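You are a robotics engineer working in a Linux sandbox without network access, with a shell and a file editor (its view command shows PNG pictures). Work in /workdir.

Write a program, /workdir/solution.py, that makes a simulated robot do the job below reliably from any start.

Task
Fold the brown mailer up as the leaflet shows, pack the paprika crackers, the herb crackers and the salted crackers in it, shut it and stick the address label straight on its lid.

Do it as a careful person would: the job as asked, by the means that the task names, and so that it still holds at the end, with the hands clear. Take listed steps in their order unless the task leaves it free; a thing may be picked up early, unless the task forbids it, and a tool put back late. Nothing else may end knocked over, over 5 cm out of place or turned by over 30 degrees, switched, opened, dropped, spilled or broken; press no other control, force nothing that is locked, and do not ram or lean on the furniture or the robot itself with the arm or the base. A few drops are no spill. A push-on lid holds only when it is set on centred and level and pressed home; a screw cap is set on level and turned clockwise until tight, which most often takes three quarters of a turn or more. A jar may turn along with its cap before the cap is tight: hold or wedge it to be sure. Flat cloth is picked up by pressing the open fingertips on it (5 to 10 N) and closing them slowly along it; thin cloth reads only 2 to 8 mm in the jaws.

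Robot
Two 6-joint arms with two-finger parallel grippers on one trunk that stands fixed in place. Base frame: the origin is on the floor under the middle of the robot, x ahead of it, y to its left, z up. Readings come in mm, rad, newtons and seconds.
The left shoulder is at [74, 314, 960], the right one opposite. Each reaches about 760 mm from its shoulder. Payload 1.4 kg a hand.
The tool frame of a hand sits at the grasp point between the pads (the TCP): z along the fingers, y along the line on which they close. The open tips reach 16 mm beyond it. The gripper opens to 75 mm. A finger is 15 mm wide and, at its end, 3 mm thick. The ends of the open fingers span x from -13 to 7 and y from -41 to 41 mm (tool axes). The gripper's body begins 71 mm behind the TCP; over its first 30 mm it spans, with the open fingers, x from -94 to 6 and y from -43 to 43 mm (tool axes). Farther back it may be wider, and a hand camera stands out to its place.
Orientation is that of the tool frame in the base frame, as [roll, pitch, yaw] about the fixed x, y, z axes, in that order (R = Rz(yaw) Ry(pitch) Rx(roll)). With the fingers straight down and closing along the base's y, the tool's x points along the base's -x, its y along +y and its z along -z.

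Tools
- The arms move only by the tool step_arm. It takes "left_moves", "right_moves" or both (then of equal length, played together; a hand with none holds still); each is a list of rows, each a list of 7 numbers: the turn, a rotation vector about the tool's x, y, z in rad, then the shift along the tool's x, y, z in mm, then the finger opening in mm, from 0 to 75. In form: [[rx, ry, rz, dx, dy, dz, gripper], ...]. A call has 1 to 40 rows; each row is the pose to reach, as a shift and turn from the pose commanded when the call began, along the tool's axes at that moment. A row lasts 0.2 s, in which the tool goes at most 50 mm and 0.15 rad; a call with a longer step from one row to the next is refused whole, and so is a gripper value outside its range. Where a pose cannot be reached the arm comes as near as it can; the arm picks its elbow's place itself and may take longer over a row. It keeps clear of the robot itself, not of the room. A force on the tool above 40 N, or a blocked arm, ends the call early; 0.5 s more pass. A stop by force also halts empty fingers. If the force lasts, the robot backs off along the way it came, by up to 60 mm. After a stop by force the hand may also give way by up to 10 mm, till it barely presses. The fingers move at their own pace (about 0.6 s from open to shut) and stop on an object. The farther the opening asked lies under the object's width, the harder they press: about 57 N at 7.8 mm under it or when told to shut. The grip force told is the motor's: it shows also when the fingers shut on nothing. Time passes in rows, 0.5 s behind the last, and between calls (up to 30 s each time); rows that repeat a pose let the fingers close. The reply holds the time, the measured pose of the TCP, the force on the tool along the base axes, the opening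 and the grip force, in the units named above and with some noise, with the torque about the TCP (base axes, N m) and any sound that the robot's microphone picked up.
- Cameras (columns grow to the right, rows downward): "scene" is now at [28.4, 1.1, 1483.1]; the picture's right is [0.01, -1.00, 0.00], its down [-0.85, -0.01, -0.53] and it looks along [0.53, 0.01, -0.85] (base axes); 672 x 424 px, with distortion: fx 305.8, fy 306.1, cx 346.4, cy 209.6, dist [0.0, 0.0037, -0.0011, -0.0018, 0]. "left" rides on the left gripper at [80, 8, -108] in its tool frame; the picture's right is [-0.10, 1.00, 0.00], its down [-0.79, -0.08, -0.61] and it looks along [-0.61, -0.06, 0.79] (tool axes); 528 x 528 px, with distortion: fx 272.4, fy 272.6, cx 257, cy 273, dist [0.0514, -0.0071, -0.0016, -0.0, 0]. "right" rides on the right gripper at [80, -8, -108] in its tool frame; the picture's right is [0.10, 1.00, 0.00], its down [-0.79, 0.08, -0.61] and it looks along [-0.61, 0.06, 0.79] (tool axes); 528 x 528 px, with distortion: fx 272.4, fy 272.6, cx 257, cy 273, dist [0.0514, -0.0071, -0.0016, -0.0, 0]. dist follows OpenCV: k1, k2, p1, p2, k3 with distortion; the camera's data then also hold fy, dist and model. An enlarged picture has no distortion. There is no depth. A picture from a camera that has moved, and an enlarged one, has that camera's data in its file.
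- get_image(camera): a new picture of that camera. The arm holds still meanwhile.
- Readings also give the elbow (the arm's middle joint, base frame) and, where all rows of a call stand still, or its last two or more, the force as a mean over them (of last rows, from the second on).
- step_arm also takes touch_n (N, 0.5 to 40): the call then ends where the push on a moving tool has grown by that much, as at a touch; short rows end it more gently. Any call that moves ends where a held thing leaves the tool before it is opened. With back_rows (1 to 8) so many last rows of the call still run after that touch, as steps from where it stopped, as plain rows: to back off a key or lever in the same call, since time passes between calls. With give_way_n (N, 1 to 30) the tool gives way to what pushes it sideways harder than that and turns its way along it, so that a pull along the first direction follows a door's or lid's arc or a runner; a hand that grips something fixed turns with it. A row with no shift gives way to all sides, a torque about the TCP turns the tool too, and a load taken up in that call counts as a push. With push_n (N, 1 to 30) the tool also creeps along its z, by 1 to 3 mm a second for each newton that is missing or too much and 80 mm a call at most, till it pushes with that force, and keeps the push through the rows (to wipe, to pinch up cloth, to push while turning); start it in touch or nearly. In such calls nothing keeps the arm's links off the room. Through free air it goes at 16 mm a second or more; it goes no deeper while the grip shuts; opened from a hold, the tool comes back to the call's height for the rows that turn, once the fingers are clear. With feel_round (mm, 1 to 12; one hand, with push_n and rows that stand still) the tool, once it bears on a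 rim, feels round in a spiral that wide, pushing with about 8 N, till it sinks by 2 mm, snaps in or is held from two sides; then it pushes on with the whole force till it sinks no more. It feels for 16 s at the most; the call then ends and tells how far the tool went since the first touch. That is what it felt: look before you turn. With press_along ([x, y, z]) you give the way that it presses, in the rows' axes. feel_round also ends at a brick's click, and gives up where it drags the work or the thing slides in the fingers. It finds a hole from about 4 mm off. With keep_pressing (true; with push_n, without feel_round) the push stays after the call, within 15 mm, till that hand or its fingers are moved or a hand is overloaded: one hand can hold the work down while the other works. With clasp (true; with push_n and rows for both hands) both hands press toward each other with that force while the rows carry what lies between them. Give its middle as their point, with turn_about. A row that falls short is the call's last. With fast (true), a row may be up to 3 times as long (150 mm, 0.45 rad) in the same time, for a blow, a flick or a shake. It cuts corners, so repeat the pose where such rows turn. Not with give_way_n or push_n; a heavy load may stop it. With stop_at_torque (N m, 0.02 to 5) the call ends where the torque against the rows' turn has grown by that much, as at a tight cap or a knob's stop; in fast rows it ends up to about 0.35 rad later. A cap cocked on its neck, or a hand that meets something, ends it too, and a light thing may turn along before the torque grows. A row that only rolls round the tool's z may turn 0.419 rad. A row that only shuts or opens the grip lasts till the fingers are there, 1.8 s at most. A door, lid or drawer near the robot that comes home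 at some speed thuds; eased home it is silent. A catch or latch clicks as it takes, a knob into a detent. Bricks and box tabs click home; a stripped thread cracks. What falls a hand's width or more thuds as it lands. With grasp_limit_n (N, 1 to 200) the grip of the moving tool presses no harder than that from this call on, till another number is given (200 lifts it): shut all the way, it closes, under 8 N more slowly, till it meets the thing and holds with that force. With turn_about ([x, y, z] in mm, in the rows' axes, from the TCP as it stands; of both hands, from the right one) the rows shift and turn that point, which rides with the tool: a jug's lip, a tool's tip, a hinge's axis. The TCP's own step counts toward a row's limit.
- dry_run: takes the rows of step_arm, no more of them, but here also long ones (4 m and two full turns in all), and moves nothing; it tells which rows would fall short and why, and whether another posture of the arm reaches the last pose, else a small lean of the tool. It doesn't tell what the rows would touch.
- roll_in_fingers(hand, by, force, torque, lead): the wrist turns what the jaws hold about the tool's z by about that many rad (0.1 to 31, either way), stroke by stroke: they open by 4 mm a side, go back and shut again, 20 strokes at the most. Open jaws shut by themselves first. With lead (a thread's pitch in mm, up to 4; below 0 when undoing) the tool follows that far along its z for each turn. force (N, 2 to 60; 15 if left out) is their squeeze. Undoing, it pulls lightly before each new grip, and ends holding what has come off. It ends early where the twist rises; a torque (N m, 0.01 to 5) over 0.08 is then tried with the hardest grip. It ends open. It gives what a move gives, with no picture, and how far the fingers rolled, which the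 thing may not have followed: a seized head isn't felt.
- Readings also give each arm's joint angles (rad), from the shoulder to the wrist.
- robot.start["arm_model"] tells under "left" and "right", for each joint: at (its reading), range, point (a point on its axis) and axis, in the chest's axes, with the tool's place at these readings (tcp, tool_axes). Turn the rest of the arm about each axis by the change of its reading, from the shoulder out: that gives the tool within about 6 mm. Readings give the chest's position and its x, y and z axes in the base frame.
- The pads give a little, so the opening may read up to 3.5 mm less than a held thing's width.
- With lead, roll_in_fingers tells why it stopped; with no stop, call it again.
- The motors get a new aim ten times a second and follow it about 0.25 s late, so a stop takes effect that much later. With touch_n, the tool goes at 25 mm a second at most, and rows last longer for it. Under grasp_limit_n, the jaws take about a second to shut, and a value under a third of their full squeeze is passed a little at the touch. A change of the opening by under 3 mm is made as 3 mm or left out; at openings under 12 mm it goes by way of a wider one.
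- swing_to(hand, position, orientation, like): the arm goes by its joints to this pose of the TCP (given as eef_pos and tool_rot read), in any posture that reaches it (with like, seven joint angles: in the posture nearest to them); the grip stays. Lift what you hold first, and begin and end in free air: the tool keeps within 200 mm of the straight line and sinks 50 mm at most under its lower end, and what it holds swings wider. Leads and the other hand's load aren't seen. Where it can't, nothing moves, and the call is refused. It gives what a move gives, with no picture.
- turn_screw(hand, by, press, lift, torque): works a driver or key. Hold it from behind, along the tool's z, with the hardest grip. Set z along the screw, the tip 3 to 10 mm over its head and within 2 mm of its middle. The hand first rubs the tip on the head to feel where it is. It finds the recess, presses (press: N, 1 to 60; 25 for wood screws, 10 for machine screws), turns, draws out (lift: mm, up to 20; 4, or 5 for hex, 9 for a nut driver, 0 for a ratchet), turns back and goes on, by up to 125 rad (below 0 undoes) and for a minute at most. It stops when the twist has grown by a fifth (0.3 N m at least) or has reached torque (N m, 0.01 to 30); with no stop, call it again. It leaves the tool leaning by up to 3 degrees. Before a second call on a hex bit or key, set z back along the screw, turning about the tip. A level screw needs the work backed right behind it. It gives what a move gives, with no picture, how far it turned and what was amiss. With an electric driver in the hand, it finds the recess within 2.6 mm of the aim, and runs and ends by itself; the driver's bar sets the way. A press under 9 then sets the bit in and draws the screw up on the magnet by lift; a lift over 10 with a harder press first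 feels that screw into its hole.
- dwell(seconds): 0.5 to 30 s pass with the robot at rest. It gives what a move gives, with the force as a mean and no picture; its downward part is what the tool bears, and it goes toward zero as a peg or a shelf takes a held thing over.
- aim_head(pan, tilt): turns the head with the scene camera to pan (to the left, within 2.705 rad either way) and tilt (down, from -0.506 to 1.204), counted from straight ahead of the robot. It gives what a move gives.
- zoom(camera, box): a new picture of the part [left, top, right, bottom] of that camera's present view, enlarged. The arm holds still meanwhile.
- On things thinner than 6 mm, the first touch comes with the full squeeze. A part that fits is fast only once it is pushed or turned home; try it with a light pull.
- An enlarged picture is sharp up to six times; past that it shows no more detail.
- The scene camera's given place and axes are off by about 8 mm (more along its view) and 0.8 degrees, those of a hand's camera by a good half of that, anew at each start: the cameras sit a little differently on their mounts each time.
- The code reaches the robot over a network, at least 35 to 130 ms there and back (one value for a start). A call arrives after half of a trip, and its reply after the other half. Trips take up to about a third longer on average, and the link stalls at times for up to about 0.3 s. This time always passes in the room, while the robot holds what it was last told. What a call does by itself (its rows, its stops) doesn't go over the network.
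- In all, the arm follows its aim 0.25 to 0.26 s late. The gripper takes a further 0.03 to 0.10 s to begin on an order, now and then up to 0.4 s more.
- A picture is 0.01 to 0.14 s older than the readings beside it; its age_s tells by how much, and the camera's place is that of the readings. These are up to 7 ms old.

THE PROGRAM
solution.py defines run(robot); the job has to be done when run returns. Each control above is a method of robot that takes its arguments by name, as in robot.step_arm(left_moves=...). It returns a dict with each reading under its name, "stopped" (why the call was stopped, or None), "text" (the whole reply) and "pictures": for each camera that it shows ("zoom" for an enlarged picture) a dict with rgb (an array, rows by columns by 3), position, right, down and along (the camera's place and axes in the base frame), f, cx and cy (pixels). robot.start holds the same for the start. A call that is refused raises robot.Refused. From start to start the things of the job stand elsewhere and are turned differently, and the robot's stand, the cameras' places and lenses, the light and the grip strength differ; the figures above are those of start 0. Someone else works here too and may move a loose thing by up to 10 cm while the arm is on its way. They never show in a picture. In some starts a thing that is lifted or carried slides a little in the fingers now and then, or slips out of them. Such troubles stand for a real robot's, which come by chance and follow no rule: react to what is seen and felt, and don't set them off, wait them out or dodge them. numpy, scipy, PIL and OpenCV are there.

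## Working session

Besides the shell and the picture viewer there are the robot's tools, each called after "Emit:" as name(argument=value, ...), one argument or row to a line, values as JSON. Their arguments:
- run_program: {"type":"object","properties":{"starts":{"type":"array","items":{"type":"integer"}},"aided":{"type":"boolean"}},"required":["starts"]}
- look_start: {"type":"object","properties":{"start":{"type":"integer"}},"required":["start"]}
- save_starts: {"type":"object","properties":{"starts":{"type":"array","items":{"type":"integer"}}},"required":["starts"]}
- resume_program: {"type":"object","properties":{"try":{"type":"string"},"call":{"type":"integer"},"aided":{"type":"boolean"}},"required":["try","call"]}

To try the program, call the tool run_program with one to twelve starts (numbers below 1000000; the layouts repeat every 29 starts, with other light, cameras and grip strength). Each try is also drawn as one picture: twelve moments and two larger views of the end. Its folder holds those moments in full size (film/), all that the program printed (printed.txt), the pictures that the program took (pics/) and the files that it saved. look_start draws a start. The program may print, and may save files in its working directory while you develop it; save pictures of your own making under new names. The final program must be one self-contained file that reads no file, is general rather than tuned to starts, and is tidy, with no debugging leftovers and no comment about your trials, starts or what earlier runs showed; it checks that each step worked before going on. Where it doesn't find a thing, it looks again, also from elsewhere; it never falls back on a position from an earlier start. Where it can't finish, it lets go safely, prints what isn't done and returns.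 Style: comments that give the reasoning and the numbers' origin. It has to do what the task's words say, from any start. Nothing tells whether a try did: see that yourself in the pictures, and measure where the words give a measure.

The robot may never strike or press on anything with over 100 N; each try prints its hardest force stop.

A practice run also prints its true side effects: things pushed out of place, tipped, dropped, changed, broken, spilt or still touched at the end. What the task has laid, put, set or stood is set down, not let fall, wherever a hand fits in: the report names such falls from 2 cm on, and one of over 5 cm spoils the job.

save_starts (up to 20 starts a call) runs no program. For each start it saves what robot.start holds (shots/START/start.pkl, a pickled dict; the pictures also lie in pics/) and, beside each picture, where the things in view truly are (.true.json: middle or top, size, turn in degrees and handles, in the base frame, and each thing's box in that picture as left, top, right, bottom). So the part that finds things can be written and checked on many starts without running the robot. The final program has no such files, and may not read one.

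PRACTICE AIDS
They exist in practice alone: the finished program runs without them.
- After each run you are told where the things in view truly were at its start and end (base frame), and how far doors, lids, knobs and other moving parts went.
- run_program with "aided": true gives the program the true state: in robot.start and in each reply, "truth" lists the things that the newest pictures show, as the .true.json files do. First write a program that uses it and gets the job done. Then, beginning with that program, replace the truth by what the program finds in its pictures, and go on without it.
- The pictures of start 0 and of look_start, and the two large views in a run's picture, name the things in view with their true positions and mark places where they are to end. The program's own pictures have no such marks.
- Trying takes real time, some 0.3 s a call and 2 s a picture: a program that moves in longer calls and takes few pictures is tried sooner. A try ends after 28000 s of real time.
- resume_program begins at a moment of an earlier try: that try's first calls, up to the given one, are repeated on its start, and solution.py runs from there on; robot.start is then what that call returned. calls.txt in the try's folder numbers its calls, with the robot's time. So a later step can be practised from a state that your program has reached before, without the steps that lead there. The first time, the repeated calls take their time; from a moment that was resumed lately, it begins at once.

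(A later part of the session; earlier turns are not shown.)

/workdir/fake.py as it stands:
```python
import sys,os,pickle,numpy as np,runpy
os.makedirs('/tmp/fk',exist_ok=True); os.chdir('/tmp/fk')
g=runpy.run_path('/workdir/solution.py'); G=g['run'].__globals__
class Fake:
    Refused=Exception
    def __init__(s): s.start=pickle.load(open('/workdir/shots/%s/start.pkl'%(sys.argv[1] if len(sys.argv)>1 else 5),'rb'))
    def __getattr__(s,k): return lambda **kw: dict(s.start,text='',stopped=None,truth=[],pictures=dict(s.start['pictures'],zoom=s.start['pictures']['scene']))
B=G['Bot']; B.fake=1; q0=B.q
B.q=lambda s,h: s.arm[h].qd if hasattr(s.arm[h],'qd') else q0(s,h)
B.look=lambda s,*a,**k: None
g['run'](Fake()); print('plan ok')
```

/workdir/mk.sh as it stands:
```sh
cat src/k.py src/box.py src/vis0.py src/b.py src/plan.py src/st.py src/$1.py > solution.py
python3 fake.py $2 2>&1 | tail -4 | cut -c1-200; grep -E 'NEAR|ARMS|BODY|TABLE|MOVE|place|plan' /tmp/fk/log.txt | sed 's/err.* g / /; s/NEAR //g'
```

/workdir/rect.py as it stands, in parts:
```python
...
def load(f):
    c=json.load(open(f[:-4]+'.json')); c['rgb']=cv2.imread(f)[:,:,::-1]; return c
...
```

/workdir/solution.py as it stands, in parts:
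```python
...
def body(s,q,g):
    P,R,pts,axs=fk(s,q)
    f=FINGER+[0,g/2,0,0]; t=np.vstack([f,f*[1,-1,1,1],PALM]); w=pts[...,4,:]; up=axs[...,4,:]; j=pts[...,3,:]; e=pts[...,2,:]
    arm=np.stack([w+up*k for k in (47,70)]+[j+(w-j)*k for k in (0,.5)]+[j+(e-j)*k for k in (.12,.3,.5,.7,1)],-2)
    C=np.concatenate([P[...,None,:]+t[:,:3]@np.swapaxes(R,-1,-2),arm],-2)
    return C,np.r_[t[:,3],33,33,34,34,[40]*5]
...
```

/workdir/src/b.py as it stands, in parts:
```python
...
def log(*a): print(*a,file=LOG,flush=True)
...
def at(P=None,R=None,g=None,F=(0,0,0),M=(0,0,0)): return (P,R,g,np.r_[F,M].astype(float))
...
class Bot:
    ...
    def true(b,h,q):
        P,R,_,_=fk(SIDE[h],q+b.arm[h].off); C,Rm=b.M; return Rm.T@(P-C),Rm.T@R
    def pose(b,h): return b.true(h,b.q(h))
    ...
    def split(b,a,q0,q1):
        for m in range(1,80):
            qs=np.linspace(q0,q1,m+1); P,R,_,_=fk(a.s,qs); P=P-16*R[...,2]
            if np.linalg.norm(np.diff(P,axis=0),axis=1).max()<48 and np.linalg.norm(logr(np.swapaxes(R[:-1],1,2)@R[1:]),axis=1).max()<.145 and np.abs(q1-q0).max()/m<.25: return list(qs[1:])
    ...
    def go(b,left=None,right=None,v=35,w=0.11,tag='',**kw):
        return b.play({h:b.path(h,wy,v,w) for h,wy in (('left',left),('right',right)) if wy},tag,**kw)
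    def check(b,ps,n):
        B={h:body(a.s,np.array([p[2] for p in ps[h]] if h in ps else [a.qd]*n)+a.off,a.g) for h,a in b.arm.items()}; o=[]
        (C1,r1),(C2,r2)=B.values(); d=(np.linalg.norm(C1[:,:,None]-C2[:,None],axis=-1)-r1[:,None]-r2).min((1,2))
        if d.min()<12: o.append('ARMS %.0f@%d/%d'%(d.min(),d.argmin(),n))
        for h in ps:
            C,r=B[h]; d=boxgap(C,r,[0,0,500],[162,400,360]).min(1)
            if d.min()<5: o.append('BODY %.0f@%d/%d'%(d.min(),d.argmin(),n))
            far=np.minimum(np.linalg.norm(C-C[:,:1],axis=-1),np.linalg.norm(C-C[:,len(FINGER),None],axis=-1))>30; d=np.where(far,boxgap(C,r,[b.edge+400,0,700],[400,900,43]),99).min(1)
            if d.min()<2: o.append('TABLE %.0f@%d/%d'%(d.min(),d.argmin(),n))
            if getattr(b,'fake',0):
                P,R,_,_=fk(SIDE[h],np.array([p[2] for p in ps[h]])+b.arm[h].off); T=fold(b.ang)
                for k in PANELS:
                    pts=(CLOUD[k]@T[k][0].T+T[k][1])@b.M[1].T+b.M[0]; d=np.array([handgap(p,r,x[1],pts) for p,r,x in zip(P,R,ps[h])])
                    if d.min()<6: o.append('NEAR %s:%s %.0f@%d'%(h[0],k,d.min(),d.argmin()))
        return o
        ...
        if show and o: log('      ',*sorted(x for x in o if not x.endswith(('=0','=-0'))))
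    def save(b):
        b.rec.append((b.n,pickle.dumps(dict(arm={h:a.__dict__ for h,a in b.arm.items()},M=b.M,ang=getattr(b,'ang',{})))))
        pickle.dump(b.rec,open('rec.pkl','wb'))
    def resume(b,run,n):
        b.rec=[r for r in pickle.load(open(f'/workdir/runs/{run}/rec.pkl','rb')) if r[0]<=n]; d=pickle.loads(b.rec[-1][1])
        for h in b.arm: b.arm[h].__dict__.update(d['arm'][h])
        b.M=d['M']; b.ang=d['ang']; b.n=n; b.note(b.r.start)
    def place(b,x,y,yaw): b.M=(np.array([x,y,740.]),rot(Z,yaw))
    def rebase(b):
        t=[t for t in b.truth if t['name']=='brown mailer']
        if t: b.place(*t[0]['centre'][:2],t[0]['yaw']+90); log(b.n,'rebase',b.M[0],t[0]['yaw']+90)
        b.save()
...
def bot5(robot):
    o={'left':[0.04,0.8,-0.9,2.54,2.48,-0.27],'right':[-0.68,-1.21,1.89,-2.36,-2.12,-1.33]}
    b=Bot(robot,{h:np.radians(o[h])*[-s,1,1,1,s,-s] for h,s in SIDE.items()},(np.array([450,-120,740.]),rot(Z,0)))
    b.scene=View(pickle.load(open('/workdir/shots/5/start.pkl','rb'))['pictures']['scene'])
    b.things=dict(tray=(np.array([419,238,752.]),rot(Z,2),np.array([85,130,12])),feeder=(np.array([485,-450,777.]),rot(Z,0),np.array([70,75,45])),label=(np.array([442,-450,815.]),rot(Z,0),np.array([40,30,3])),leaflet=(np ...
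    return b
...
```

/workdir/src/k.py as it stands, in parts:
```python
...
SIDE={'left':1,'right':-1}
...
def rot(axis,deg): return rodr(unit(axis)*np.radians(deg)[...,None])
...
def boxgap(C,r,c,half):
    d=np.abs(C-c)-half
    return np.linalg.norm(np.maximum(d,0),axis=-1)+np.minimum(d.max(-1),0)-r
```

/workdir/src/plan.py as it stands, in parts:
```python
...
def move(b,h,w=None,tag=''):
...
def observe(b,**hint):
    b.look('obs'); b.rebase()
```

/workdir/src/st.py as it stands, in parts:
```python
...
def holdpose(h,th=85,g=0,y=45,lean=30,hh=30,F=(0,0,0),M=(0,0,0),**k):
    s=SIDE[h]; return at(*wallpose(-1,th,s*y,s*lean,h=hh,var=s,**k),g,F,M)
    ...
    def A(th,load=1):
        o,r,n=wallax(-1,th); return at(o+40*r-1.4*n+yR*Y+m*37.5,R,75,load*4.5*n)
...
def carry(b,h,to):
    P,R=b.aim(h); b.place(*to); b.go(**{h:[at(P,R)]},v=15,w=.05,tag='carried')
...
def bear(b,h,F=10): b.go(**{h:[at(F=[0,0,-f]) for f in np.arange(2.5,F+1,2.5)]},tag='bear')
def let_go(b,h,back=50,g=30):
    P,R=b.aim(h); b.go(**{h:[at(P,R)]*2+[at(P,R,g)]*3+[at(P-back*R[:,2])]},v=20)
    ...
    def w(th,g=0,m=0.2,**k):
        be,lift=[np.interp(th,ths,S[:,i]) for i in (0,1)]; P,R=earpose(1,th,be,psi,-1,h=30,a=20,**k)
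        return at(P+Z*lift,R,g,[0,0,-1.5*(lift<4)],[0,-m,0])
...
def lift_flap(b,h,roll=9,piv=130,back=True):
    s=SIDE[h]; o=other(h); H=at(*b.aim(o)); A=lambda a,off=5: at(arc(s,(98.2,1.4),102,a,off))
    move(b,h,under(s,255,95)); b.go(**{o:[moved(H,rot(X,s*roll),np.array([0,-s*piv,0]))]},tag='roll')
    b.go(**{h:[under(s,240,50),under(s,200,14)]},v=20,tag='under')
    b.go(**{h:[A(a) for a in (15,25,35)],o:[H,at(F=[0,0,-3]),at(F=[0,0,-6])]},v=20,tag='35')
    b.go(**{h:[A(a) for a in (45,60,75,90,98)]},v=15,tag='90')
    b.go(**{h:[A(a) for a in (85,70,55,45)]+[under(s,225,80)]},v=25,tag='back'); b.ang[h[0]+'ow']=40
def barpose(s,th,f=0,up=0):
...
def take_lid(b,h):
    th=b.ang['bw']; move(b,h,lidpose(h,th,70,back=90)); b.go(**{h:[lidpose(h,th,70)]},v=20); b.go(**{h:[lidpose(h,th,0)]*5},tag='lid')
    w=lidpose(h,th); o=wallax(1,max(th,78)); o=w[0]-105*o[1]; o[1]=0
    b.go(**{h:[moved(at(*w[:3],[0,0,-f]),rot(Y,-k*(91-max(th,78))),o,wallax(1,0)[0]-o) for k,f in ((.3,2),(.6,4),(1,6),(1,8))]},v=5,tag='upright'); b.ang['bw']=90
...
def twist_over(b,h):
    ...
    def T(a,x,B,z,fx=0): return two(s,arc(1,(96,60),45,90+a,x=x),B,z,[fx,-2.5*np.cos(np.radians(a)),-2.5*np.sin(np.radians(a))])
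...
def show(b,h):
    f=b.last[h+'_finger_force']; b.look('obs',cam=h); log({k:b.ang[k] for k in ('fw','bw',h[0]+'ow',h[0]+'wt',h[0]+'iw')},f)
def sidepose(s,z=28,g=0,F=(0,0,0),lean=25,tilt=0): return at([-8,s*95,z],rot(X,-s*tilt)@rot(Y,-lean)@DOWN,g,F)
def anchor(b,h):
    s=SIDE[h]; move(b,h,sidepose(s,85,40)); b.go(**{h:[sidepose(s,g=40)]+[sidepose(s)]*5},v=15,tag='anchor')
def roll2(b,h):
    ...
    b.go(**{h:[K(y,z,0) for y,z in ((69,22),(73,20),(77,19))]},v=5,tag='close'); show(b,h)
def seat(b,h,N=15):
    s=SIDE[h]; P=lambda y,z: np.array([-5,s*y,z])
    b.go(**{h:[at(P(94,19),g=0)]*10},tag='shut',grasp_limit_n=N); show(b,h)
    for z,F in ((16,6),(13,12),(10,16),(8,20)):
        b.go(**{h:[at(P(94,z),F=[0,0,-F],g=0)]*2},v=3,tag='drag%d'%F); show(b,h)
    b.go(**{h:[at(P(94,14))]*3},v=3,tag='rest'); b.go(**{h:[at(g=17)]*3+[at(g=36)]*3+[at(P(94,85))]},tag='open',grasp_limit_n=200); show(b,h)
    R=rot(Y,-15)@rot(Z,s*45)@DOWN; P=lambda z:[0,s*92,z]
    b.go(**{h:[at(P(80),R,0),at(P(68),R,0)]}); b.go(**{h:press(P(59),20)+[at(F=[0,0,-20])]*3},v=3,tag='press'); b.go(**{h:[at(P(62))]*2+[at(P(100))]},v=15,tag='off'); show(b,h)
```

```bash
cd /workdir; python3 - <<'E'
t=open('src/b.py').read()
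t=t.replace("            if getattr(b,'fake',0):","""            for k,(c,Rk,half) in b.things.items():
                d=boxgap((C-c)@Rk,r,0,half).min(1)
                if d.min()<8: o.append('THING %s %.0f@%d/%d'%(k,d.min(),d.argmin(),n))
            if getattr(b,'fake',0):""")
i=t.index("        for h in ps:\n            P,R=b.pose(h)"); j=t.index("    def save(b)")
t=t[:i]+'''        I=lambda v: ','.join('%d'%x for x in np.round(v)); o=[]
        for h in ps:
            P,R=b.pose(h); q,r=b.true(h,ps[h][-1][2]); o+=[h[0].upper(),'e'+I(P-q),'F'+I(b.M[1].T@b.last[h+'_ft_force']),'g%.1f'%b.last[h+'_grip_width']]
        c=b.note(b.last)
        if tag or extra or warn: log(b.n,tag,*o,'|',*c,*extra,*warn)
        return b.last
    def note(b,r,show=True):
        b.truth=r.get('truth') or b.truth; o=[]; b.shown=getattr(b,'shown',{})
        for t in r.get('truth',[]):
            if 'now' in t: k=''.join(w[0] for w in t['name'].split()[2:]); b.ang[k]=t['now']; v=np.array([t['now']]); tol=2.5
            elif t['name']=='brown mailer': k='box'; v=np.r_[b.M[1].T@(np.array(t['centre'])-b.M[0]),t['yaw']+90,t['tilt']]; tol=2.5
            else: continue
            if show and np.abs(v-b.shown.get(k,0)).max()>tol: b.shown[k]=v; o.append(k+'='+','.join('%d'%x for x in np.round(v)))
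        return sorted(o)
'''+t[j:]
t=t.replace("b.note(b.r.start)","log(*b.note(b.r.start))").replace("log(b.n,'rebase',b.M[0],t[0]['yaw']+90)","log(b.n,'rebase',b.M[0][:2],t[0]['yaw']+90)")
open('src/b.py','w').write(t)
t=open('src/st.py').read()
i=t.index('def seat'); j=t.index("    R=rot(Y,-15)@rot(Z,s*45)")
t=t[:i]+'''def seat(b,h):
    s=SIDE[h]; P=lambda y,z: np.array([-5,s*y,z])
    b.go(**{h:[at(P(94,15),g=0)]*8},tag='shut'); show(b,h)
    b.go(**{h:[at(P(94,17),g=7)]*4},tag='7'); show(b,h)
    for z,F in ((13,12),(10,16),(8,20)):
        b.go(**{h:[at(P(94,z),F=[0,0,-F])]*3},v=3,tag='drag%d'%F); show(b,h)
    b.go(**{h:[at(P(94,14))]*3},v=3,tag='rest'); b.go(**{h:[at(g=14)]*3+[at(g=36)]*3+[at(P(94,85))]},tag='open'); show(b,h)
    if b.ang[h[0]+'ow']<85: raise RuntimeError('sprang open')
'''+t[j:]
t=t.replace("log({k:b.ang[k] for k in ('fw','bw',h[0]+'ow',h[0]+'wt',h[0]+'iw')},f)","log('   ',*[b.ang[k] for k in ('fw','bw',h[0]+'ow',h[0]+'wt',h[0]+'iw')],'N',f)").replace("if b.ang[h[0]+'ow']<85:","if b.ang[h[0]+'ow']<85 and not getattr(b,'fake',0):")
t=t.replace("    b.go(**{h:[A(a) for a in (85,70,55,45)]","    if b.ang[h[0]+'ow']<80 and not getattr(b,'fake',0): raise RuntimeError('flap')\n    b.go(**{h:[A(a) for a in (85,70,55,45)]")
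open('src/st.py','w').write(t)
E
sed -i "s/NEAR|ARMS/NEAR|THING|ARMS/; s/ | sed .*//" mk.sh; sed -i "s/; grep -E 'NEAR|THING/; grep -E 'THING/" mk.sh
cat > src/e21.py <<'E'
def run(robot):
    b=bot5(robot); b.resume('060_start5',115)
    b.go(left=[at(F=[0,0,0])]); move(b,'right'); carry(b,'left',(345,-20,-10)); observe(b)
    lift_flap(b,'right'); b.go(left=[holdpose('left',85)]); carry(b,'left',(350,-62,-5)); let_go(b,'left'); move(b,'left'); observe(b)
    take_lid(b,'right'); observe(b); twist_over(b,'left'); seat(b,'left')
    anchor(b,'left'); let_go(b,'right',80,60); move(b,'right'); carry(b,'left',(370,0,0)); bear(b,'left'); observe(b)
    roll2(b,'right'); seat(b,'right'); move(b,'right'); observe(b); log(b.ang)
E
bash mk.sh e21 | cut -c1-200
```

```text
plan ok
134  L e0,0,0 F0,0,1 g75.0 | THING tray -1@4/5 NEAR l:liw 5@4
156 carried L e0,0,0 F0,0,1 g75.0 | THING tray 8@4/5 NEAR l:lfe 1@4 NEAR l:lbe 6@4
157 bear L e0,0,0 F0,0,1 g75.0 | THING tray 8@0/4 NEAR l:lfe 1@0 NEAR l:lbe 6@0
```

Emit:
resume_program(
  try="060_start5",
  call=115,
  aided=true,
)

```text
start 5: the program crashed; ended at 261 s after 9 calls; force stops 0; side effects: mailer front is still touched; picture: runs/061_start5/film.png
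truly, at the start (base frame, mm): brown mailer middle [450.0, -120.0, 741.0], turned -90.0 degrees; paprika crackers middle [415.0, 313.0, 753.0], turned -174.0 degrees; brown mailer inside top [454.0, -120.0, 743.0], turned -90.0 degrees; herb crackers middle [419.0, 238.0, 753.0], turned 179.0 degrees; salted crackers middle [422.0, 163.0, 753.0], turned -175.0 degrees; address label middle [442.0, -450.0, 815.0], turned -90.0 degrees; brown mailer right front ear middle [366.0, -240.0, 741.0], turned to -0.0 degrees (shut 90.0, open 0.0); brown mailer front wall middle [365.0, -120.0, 741.0], turned to 0.0 degrees (shut 90.0, open 0.0); brown mailer right outer wall middle [450.0, -248.0, 741.0], turned to -0.0 degrees (shut 90.0, open 0.0); brown mailer right wall top middle [450.0, -280.0, 741.0], turned to 0.0 degrees (shut 90.0, open 0.0); brown mailer right inner wall middle [450.0, -312.0, 741.0], turned to 0.0 degrees (shut 90.0, open 0.0); brown mailer left front ear middle [366.0, 0.0, 741.0], turned to -0.0 degrees (shut 90.0, open 0.0); brown mailer right back ear middle [534.0, -240.0, 741.0], turned to 0.0 degrees (shut 90.0, open 0.0); brown mailer back wall middle [536.0, -120.0, 741.0], turned to -0.0 degrees (shut 90.0, open 0.0); brown mailer left outer wall middle [450.0, 8.0, 741.0], turned to -0.0 degrees (shut 90.0, open 0.0); brown mailer left wall top middle [450.0, 40.0, 741.0], turned to 0.0 degrees (shut 90.0, open 0.0)
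truly, at the end (base frame, mm): brown mailer middle [350.0, -16.0, 746.0], turned -99.0 degrees; brown mailer inside top [354.0, -16.0, 747.0], turned -99.0 degrees; herb crackers middle [419.0, 238.0, 753.0], turned 178.0 degrees; salted crackers middle [447.0, 159.0, 753.0], turned 176.0 degrees; address label middle [442.0, -450.0, 815.0], turned -90.0 degrees; brown mailer front wall middle [291.0, -8.0, 775.0], turned to 83.4 degrees (shut 90.0, open 0.0); brown mailer left front ear middle [330.0, 90.0, 780.0], turned to 71.7 degrees (shut 90.0, open 0.0); brown mailer right front ear middle [299.0, -113.0, 773.0], turned to 71.4 degrees (shut 90.0, open 0.0); brown mailer right back ear middle [384.0, -125.0, 777.0], turned to 75.1 degrees (shut 90.0, open 0.0); brown mailer left outer wall middle [369.0, 106.0, 764.0], turned to 28.0 degrees (shut 90.0, open 0.0); brown mailer right outer wall middle [331.0, -142.0, 742.0], turned to 2.0 degrees (shut 90.0, open 0.0); brown mailer left wall top middle [373.0, 134.0, 780.0], turned to 1.1 degrees (shut 90.0, open 0.0); brown mailer left back ear middle [414.0, 74.0, 785.0], turned to 78.6 degrees (shut 90.0, open 0.0); brown mailer right wall top middle [326.0, -174.0, 743.0], turned to 1.0 degrees (shut 90.0, open 0.0); brown mailer right lid wing middle [447.0, -143.0, 839.0], turned to 1.2 degrees (shut 90.0, open 0.0); brown mailer right inner wall middle [322.0, -205.0, 744.0], turned to 1.1 degrees (shut 90.0, open 0.0)
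truly, parts that move: brown mailer right front ear turns from 90 (shut) to 0 (open) degrees: -0 at the start, -0 to 71.5 on the way, 71.4 at the end; brown mailer front wall turns from 90 (shut) to 0 (open) degrees: 0 at the start, 0 to 84.3 on the way, 83.4 at the end; brown mailer right outer wall turns from 90 (shut) to 0 (open) degrees: -0 at the start, -0 to 2 on the way, 2 at the end; brown mailer right wall top turns from 90 (shut) to 0 (open) degrees: 0 at the start, 0 to 1.1 on the way, 1 at the end; brown mailer right inner wall turns from 90 (shut) to 0 (open) degrees: 0 at the start, 0 to 1.2 on the way, 1.1 at the end; brown mailer left front ear turns from 90 (shut) to 0 (open) degrees: -0 at the start, -0 to 71.8 on the way, 71.7 at the end; brown mailer right back ear turns from 90 (shut) to 0 (open) degrees: 0 at the start, -0.9 to 149.1 on the way, 75.1 at the end; brown mailer back wall turns from 90 (shut) to 0 (open) degrees: -0 at the start, -0 to 60.5 on the way, 60.3 at the end
Traceback (most recent call last):
  File "solution.py", line 478, in run
    lift_flap(b,'right'); b.go(left=[holdpose('left',85)]); carry(b,'left',(350,-62,-5)); let_go(b,'left'); move(b,'left'); observe(b)
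    ~~~~~~~~~^^^^^^^^^^^
  File "solution.py", line 404, in lift_flap
    if b.ang[h[0]+'ow']<80 and not getattr(b,'fake',0): raise RuntimeError('flap')
                                                        ^^^^^^^^^^^^^^^^^^^^^^^^^^
RuntimeError: flap
```

```bash
cd /workdir; d=$(ls -dt runs/* | head -1); grep -v '^route' $d/log.txt | cut -c1-170; tail -2 $d/printed.txt
```

```text
fw=84 lfe=72 low=26 rbe=75 rfe=72
118 carried L e4,-3,3 F1,-1,0 g2.5 | box=3,0,3,-10,1
119 rebase [348. -21.] -10.0
121 roll L e2,-1,2 F2,0,-1 g2.6 | box=-2,8,9,-9,5 fw=80 low=29
122 under R e-2,-42,43 F0,0,1 g0.0 | right hand out of reach, approached as far as the arm can: row 3 (row 3: the arm would meet the robot's body; short by 8.0 mm and 0.0
123 35 L e3,0,10 F-2,0,1 g2.5 R e-2,-56,0 F0,0,1 g0.0 | box=1,5,6,-8,2 fw=83 right hand out of reach, approached as far as the arm can: row 1 (row 1: the arm would meet t
124 90 R e-5,-1,-5 F-1,-1,1 g0.0 |
                                                        ^^^^^^^^^^^^^^^^^^^^^^^^^^
RuntimeError: flap
```

```bash
cd /workdir; cat > /tmp/t.py <<'E'
import runpy,pickle,numpy as np,os
os.chdir('/tmp/fk'); g=runpy.run_path('/workdir/solution.py'); globals().update(g)
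rec=pickle.load(open('/workdir/runs/061_start5/rec.pkl','rb'))
for n,d in rec:
    if n in (122,123):
        d=pickle.loads(d); a=d['arm']['right']; C,r=body(-1,a['qd'],0); e=boxgap(C,r,[0,0,500],[162,400,360]); i=e.argsort()[:3]; print(n,np.degrees(a['qd']),i,len(r),C[i],r[i],e[i]); print(C[-10:])
E
python3 /tmp/t.py; grep -h -i "robot's body" runs/*/log.txt runs/*/printed.txt | cut -c1-260 | head; cat id3.py | head -30
```

```text
122 [-22.9  18.5  53.4  13.5  46.8  -2.4] [76 75 74] 86 [[ 187.1 -314.6  871.7]
 [ 202.9 -327.   879.3]
 [ 221.5 -334.2  881.5]] [14.  8.  8.] [13.7 37.3 55.2]
[[ 187.1 -314.6  871.7]
 [ 326.9 -412.9  926.1]
 [ 348.  -421.8  928. ]
 [ 278.3 -392.3  996.1]
 [ 281.1 -393.5  959.3]
 [ 263.6 -386.1 1021.8]
 [ 241.5 -376.8 1060.4]
 [ 217.  -366.4 1103.2]
 [ 192.5 -356.  1146.1]
 [ 155.7 -340.5 1210.3]]
123 [-22.7  18.7  53.5  13.   46.7  -1.9] [76 75 74] 86 [[ 187.6 -313.5  871. ]
 [ 203.4 -326.   878.6]
 [ 221.9 -333.2  880.8]] [14.  8.  8.] [13.8 37.4 55.4]
[[ 187.6 -313.5  871. ]
 [ 327.3 -411.8  925.5]
 [ 348.5 -420.7  927.5]
 [ 278.3 -391.3  995.3]
 [ 281.2 -392.5  958.4]
 [ 263.7 -385.2 1021.1]
 [ 241.8 -376.  1059.7]
 [ 217.4 -365.8 1102.7]
 [ 193.  -355.6 1145.7]
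 [ 156.4 -340.3 1210.1]]
25  t=33.6 r at [-126.4  -84.5   50.2] err [  3.5 -14.5   0.2] F [-0.1 -1.9  0.3] g 0.0 right hand out of reach, approached as far as the arm can: row 20 (row 20: the arm would meet the robot's body; short by 13.0 mm and 0.0 rad)
26  t=34.5 r at [-126.4  -84.5   50.2] err [-20.4 -14.5  70.2] F [-0.3 -1.   0.7] g 0.0 right hand out of reach, approached as far as the arm can: row 1 (row 1: the arm would meet the robot's body; short by 12.0 mm and 0.017 rad)
28  t=35.8 r at [-126.   -83.9   49.7] err [-21.3 -13.9  59.8] F [ 0.6 -1.6  1.3] g 0.0 right hand out of reach, approached as far as the arm can: row 1 (row 1: the arm would meet the robot's body; short by 9.0 mm and 0.017 rad)
30  t=36.9 r at [-125.6  -83.3   49.7] err [-23.6 -13.3  50.2] F [-0.2 -1.4  0.2] g 0.0 right hand out of reach, approached as far as the arm can: row 1 (row 1: the arm would meet the robot's body; short by 9.0 mm and 0.017 rad)
38  t=46.0 r at [-118.8  -66.6   41.3] err [11.2  3.4  1.3] F [ 0.4 -0.1 -0.4] g 0.0 right hand out of reach, approached as far as the arm can: row 8 (row 8: the arm would meet the robot's body; short by 11.0 mm and 0.0 rad)
76  t=98.2 r at [ -92.  -106.1   27.3] err [-0.5 -0.1  3.9] F [ 0.1 -0.1  0. ] g 59.9 right hand out of reach, approached as far as the arm can: row 8 (row 8: the arm would meet the robot's body; short by 5.0 mm and 0.0 rad)
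77  t=99.5 r at [ -88.3 -103.8   29.7] err [ 3.2 -3.8  6.3] F [-1.8 -1.   6.4] g 2.2 right hand out of reach, approached as far as the arm can: row 1 (row 1: the arm would meet the robot's body; short by 9.0 mm and 0.017 rad)
122 under R e-2,-42,43 F0,0,1 g0.0 | right hand out of reach, approached as far as the arm can: row 3 (row 3: the arm would meet the robot's body; short by 8.0 mm and 0.0 rad)
123 35 L e3,0,10 F-2,0,1 g2.5 R e-2,-56,0 F0,0,1 g0.0 | box=1,5,6,-8,2 fw=83 right hand out of reach, approached as far as the arm can: row 1 (row 1: the arm would meet the robot's body; short by 21.0 mm and 0.017 rad)
exec(open('src/lib0.py').read()+open('src/lib1.py').read())
import glob,sys
np.set_printoptions(precision=2)
run=sorted(glob.glob('runs/012*'))[0]
model,rec=pickle.load(open(run+'/rec.pkl','rb'))
rec=rec[2:]
for h in ('left','right'):
    ch=Chain(model[h],np.array([0,0,960.]))
    qc=np.array([r[h][0] for r in rec]); q=np.array([r[h][1] for r in rec]); e=qc-q
    tau=[];Ps=[];Js=[]
    for r in rec:
        P,R,pts,axs=ch.fk(r[h][1]); tau.append(np.cross(axs,P-pts)@r[h][2]/1000+axs@r[h][3]); Ps.append(P+16*R[:,2])
    tau=np.array(tau)
    print(h,'kp',np.array([-np.polyfit(e[:,j],tau[:,j],1)[0] for j in range(6)]),'cor',np.array([np.corrcoef(e[:,j],tau[:,j])[0,1] for j in range(6)]))
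    F=np.array([r[h][2] for r in rec]); A=np.c_[F,np.ones(len(F))]
    print(np.linalg.lstsq(A,np.array(Ps),rcond=None)[0][:3])
    print(np.c_[[r[h][4] for r in rec],F,np.array(Ps)-Ps[0]][:8])
```

```bash
cd /workdir && ls && wc -l src/*.py && cat mk.sh sh.sh && cat src/k.py src/box.py
```

```text
cal1.py
cal2.py
calout.pkl
fake.py
id1.py
id2.py
id3.py
kin.py
mk.sh
mont.py
ov.py
pics
pr.py
rect.py
runs
s1.py
s2.py
s3.py
s4.py
s5.py
s6.py
s7.py
sh.sh
shots
solution.py
src
start0
  133 src/b.py
   37 src/box.py
   29 src/e1.py
    8 src/e10.py
   11 src/e11.py
   15 src/e12.py
    9 src/e13.py
    3 src/e14.py
    3 src/e15.py
    9 src/e16.py
   21 src/e17.py
   11 src/e18.py
    9 src/e19.py
   29 src/e2.py
   28 src/e20.py
    7 src/e21.py
   21 src/e3.py
   11 src/e4.py
   12 src/e5.py
   18 src/e6.py
   36 src/e7.py
    5 src/e8.py
   13 src/e9.py
   17 src/geo.py
   55 src/k.py
   51 src/lib0.py
   29 src/lib1.py
  113 src/lib2.py
   56 src/plan.py
  162 src/st.py
  123 src/st_old.py
   31 src/vis0.py
 1115 total
cat src/k.py src/box.py src/vis0.py src/b.py src/plan.py src/st.py src/$1.py > solution.py
python3 fake.py $2 2>&1 | tail -4 | cut -c1-200; grep -E 'THING|ARMS|BODY|TABLE|MOVE|place|plan' /tmp/fk/log.txt
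d=$(ls -dt runs/* | head -1); echo $d; cat $d/log.txt | cut -c1-260; tail -3 $d/printed.txt; python3 mont.py pics/a.png ${1:-4} ${2:-480} $d/v*.png; date
import numpy as np
import cv2
from scipy.spatial.transform import Rotation
from scipy.sparse.csgraph import dijkstra
np.set_printoptions(precision=1,suppress=True,linewidth=170)
X,Y,Z=np.eye(3)
SIDE={'left':1,'right':-1}
def unit(v):
    v=np.asarray(v,float); return v/np.linalg.norm(v,axis=-1,keepdims=True)
def rodr(v):
    v=np.asarray(v,float); return Rotation.from_rotvec(v.reshape(-1,3)).as_matrix().reshape(v.shape[:-1]+(3,3))
def logr(R):
    return Rotation.from_matrix(R.reshape(-1,3,3)).as_rotvec().reshape(R.shape[:-1])
def rot(axis,deg): return rodr(unit(axis)*np.radians(deg)[...,None])
def mv(R,v): return (R@np.asarray(v,float)[...,None])[...,0]
def frame(z,y):
    z,y=np.broadcast_arrays(unit(z),y); x=unit(np.cross(y,z)); return np.stack([x,np.cross(z,x),z],-1)
DOWN=np.diag([-1.,1,-1]); AHEAD=np.array([[0,0,1.],[0,1,0],[-1,0,0]])
UPPER,FORE,WRIST,HAND=264.,np.array([245.,0,60]),74.,np.array([44,0,166.3+16])
LOW=np.array([-2.5,-1.54,-1.535,-1.536,-1.536,-2.06]); HIGH=np.array([2.5,2.06,1.48,1.536,1.536,2.06])
def fk(s,q):
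    """q: yaw, shoulder, elbow, wrist pitch, wrist yaw, roll; returns finger tip, R, joint points, joint axes"""
    q=np.asarray(q,float); R0=rodr(Z*q[...,:1]); p0=np.array([60,300.*s,960])+0*R0[...,0]; p1=p0+20*R0[...,0]
    R1=R0@rodr(Y*q[...,1:2]); p2=p1+UPPER*R1[...,2]
    R2=R1@rodr(Y*q[...,2:3]); p3=p2+R2@FORE
    R3=R2@rodr(Y*q[...,3:4]); p4=p3+WRIST*R3[...,0]
    R=R3@rodr(Z*q[...,4:5])@rodr(X*q[...,5:6])@AHEAD
    return p4+R@HAND,R,np.stack([p0,p1,p2,p3,p4,p4],-2),np.stack([R0[...,2],R0[...,1],R0[...,1],R0[...,1],R3[...,2],R[...,2]],-2)
def ik(s,P,R):
    W=P-R@HAND-[60,300.*s,960]; R=np.broadcast_to(R,W.shape+(3,)); yaw=np.arctan2(W[...,1],W[...,0])
    L=rodr(-Z*yaw[...,None])@R; z=L[...,2]
    pitch=(np.arctan2(-z[...,2],z[...,0])+1.8)%(2*np.pi)-1.8; wy=np.arcsin(np.clip(z[...,1],-1,1))
    T=rodr(-Z*wy[...,None])@rodr(-Y*pitch[...,None])@L; roll=np.arctan2(T[...,2,1],T[...,1,1])
    u=np.hypot(W[...,0],W[...,1])-20-WRIST*np.cos(pitch); v=W[...,2]+WRIST*np.sin(pitch)
    d=np.hypot(u,v); f=np.linalg.norm(FORE); c=(d*d-UPPER**2-f*f)/(2*UPPER*f); bend=np.arccos(np.clip(c,-1,1))
    sh=np.arctan2(u,v)-np.arctan2(f*np.sin(bend),UPPER+f*np.cos(bend)); el=bend-np.arctan2(FORE[0],FORE[2])
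    q=np.stack([yaw,sh,el,pitch-sh-el,wy,roll],-1)
    return q,np.minimum(np.minimum(q-LOW,HIGH-q).min(-1),np.minimum(bend-.3,(.98-c)*5))
def to_robot(s,q): return np.array([-s*q[0],q[1],0,q[2]+np.pi/2,q[3],np.pi/2+s*q[4],-s*q[5]])
def from_robot(s,a): return np.array([-s*a[0],a[1],a[3]-np.pi/2,a[4],s*(a[5]-np.pi/2),-s*a[6]])
def _line(a,b,n): return list(np.linspace(a,b,n))
# x, y beyond the pad's face, z from the tip, radius
FINGER=np.array(_line((7,0,16,0),(7,0,-55,0),6)+[(-6,0,16,0),(-25,0,-8,0),(-47,0,-30,0),(-68,0,-48,0),(-94,0,-57,0)]
  +[(7,3,16,0),(-6,3,16,0),(7,4.5,1,0),(-15,4.5,4,0),(7,6.5,-14,0),(-30,6.5,-14,0),(7,15,-35,0),(-52,15,-35,0)]+_line((7,25,-55,0),(-94,25,-57,0),5))-[0,0,16,0]
PALM=np.array([(x,y,-79,9) for x in (-86,-65,-44,-23,-2) for y in (-37,-12,12,37)]+[(-44,0,z,30) for z in (-110,-135,-160,-185)]
  +[(x,0,-120,8) for x in (0,20,40,60)]+[(80,0,-112,14)],float)-[0,0,16,0]
def body(s,q,g):
    P,R,pts,axs=fk(s,q)
    f=FINGER+[0,g/2,0,0]; t=np.vstack([f,f*[1,-1,1,1],PALM]); w=pts[...,4,:]; up=axs[...,4,:]; j=pts[...,3,:]; e=pts[...,2,:]
    arm=np.stack([w+up*k for k in (47,70)]+[j+(w-j)*k for k in (0,.5)]+[j+(e-j)*k for k in (.12,.3,.5,.7,1)],-2)
    C=np.concatenate([P[...,None,:]+t[:,:3]@np.swapaxes(R,-1,-2),arm],-2)
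    return C,np.r_[t[:,3],33,33,34,34,[40]*5]
def boxgap(C,r,c,half):
    d=np.abs(C-c)-half
    return np.linalg.norm(np.maximum(d,0),axis=-1)+np.minimum(d.max(-1),0)-r
def _rect(x0,x1,y0,y1): return [(x0,y0),(x1,y0),(x1,y1),(x0,y1)]
PANELS={'base':(None,None,None,_rect(-56.5,56.5,-98.2,98.2)),
 'fw':('base',(-56.5,0),(-1,0),[(-56.5,95.5),(-114,95.5),(-114,10.5),(-108.6,9),(-104.9,5.2),(-103.5,0),(-104.9,-5.2),(-108.6,-9),(-114,-10.5),(-114,-95.5),(-56.5,-95.5)]),
 'bw':('base',(56.5,0),(1,0),_rect(56.5,114.5,-95.5,95.5)),
 'l':('bw',(114.5,0),(1,0),_rect(114.5,223.7,-87.7,87.7)),
 'tf':('l',(223.7,0),(1,0),[(223.7,-82.2),(254.5,-82.2),(262.5,-80.6),(269.3,-76),(273.9,-69.2),(275.5,-61),(275.5,61),(273.9,69.2),(269.3,76),(262.5,80.6),(254.5,82.2),(223.7,82.2)])}
for _n,_s in (('l',1),('r',-1)):
    _m=lambda pts,e=1:[(e*x,_s*y) for x,y in pts][::e*_s]
    for _w,_e in (('f',-1),('b',1)):
        PANELS[_n+_w+'e']=(_w+'w',(0,_s*94.8),(0,_s),_m([(59.3,94.8),(112,94.8),(110.3,123.4),(96.3,147.7),(62.8,147.7),(59.3,144.5)],_e))
    PANELS[_n+'ow']=('base',(0,_s*98.2),(0,_s),_m(_rect(-58,58,98.2,156.3)))
    PANELS[_n+'wt']=(_n+'ow',(0,_s*156.3),(0,_s),_m(_rect(-54,54,156.3,163)))
    PANELS[_n+'iw']=(_n+'wt',(0,_s*163),(0,_s),_m([(-53.5,163),(53.5,163),(50.8,219.6),(40.5,219.6),(38.5,222.5),(20,222.5),(18,219.6),(-18,219.6),(-20,222.5),(-38.5,222.5),(-40.5,219.6),(-50.8,219.6)]))
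    PANELS[_n+'lw']=('l',(0,_s*86),(0,_s),_m([(117,86),(217.2,86),(200.3,136.1),(163.5,136.1),(147.8,126.4),(131.3,113.3),(123.5,105),(117,96)]))
def fold(ang):
    """panel -> (R, t) taking flat mid-plane points (x, y, 0) to the mailer frame"""
    T={'base':(np.eye(3),1.4*Z)}
    for k,(par,h,d,_) in PANELS.items():
        if par:
            R0,t0=T[par]; h=np.array([*h,0.]); R=rot([d[1],-d[0],0],ang.get(k,0.)); T[k]=(R0@R,t0+R0@(h-R@h))
    return T
def _cloud(poly,step=7):
    poly=np.array(poly); P=[np.linspace(a,b,int(np.linalg.norm(b-a)/step)+1,endpoint=False) for a,b in zip(poly,np.roll(poly,-1,0))]
    lo,hi=poly.min(0),poly.max(0); c=poly.astype(np.float32)
    P.append(np.array([(x,y) for x in np.arange(lo[0]+7,hi[0]-3,14) for y in np.arange(lo[1]+7,hi[1]-3,14) if cv2.pointPolygonTest(c,(x,y),False)>0]).reshape(-1,2))
    P=np.vstack(P); return np.c_[P,0*P[:,0]]
CLOUD={k:_cloud(v[3]) for k,v in PANELS.items()}
def cloud(ang,skip=()):
    return np.vstack([CLOUD[k]@R.T+t for k,(R,t) in fold(ang).items() if k not in skip])
def handgap(P,R,g,pts):
    """distance (roughly) from points to the hand whose finger tips' middle is at P"""
    L=((pts-P[...,None,:])@R).astype(np.float32); x,y,z=L[...,0],np.abs(L[...,1]),L[...,2]; t=y-g/2; mx=lambda *a: np.max(np.broadcast_arrays(*a),0)
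    low=mx(-t,z,-46-z,x-7,(-x-6)*.746+z*.665,(t-3)*.98+z*.2)
    high=mx(-t,z+46,-87-z,x-7,-x-95,(-x-47)*.5+(z+46)*.867,t-25,(t-13)*.9+(z+46)*.43)
    rail=mx(x-7,-x-95,y-46,z+87,-104-z); motor=mx(np.hypot(x+44,y)-30,z+104,-215-z)
    cam=mx(np.abs(x-80)-15,y-22,np.abs(z+124)-16); stem=mx(x-70,-x-15,y-9,np.abs(z+136)-8)
    return np.min([low,high,rail,motor,cam,stem],0).min(-1)
```

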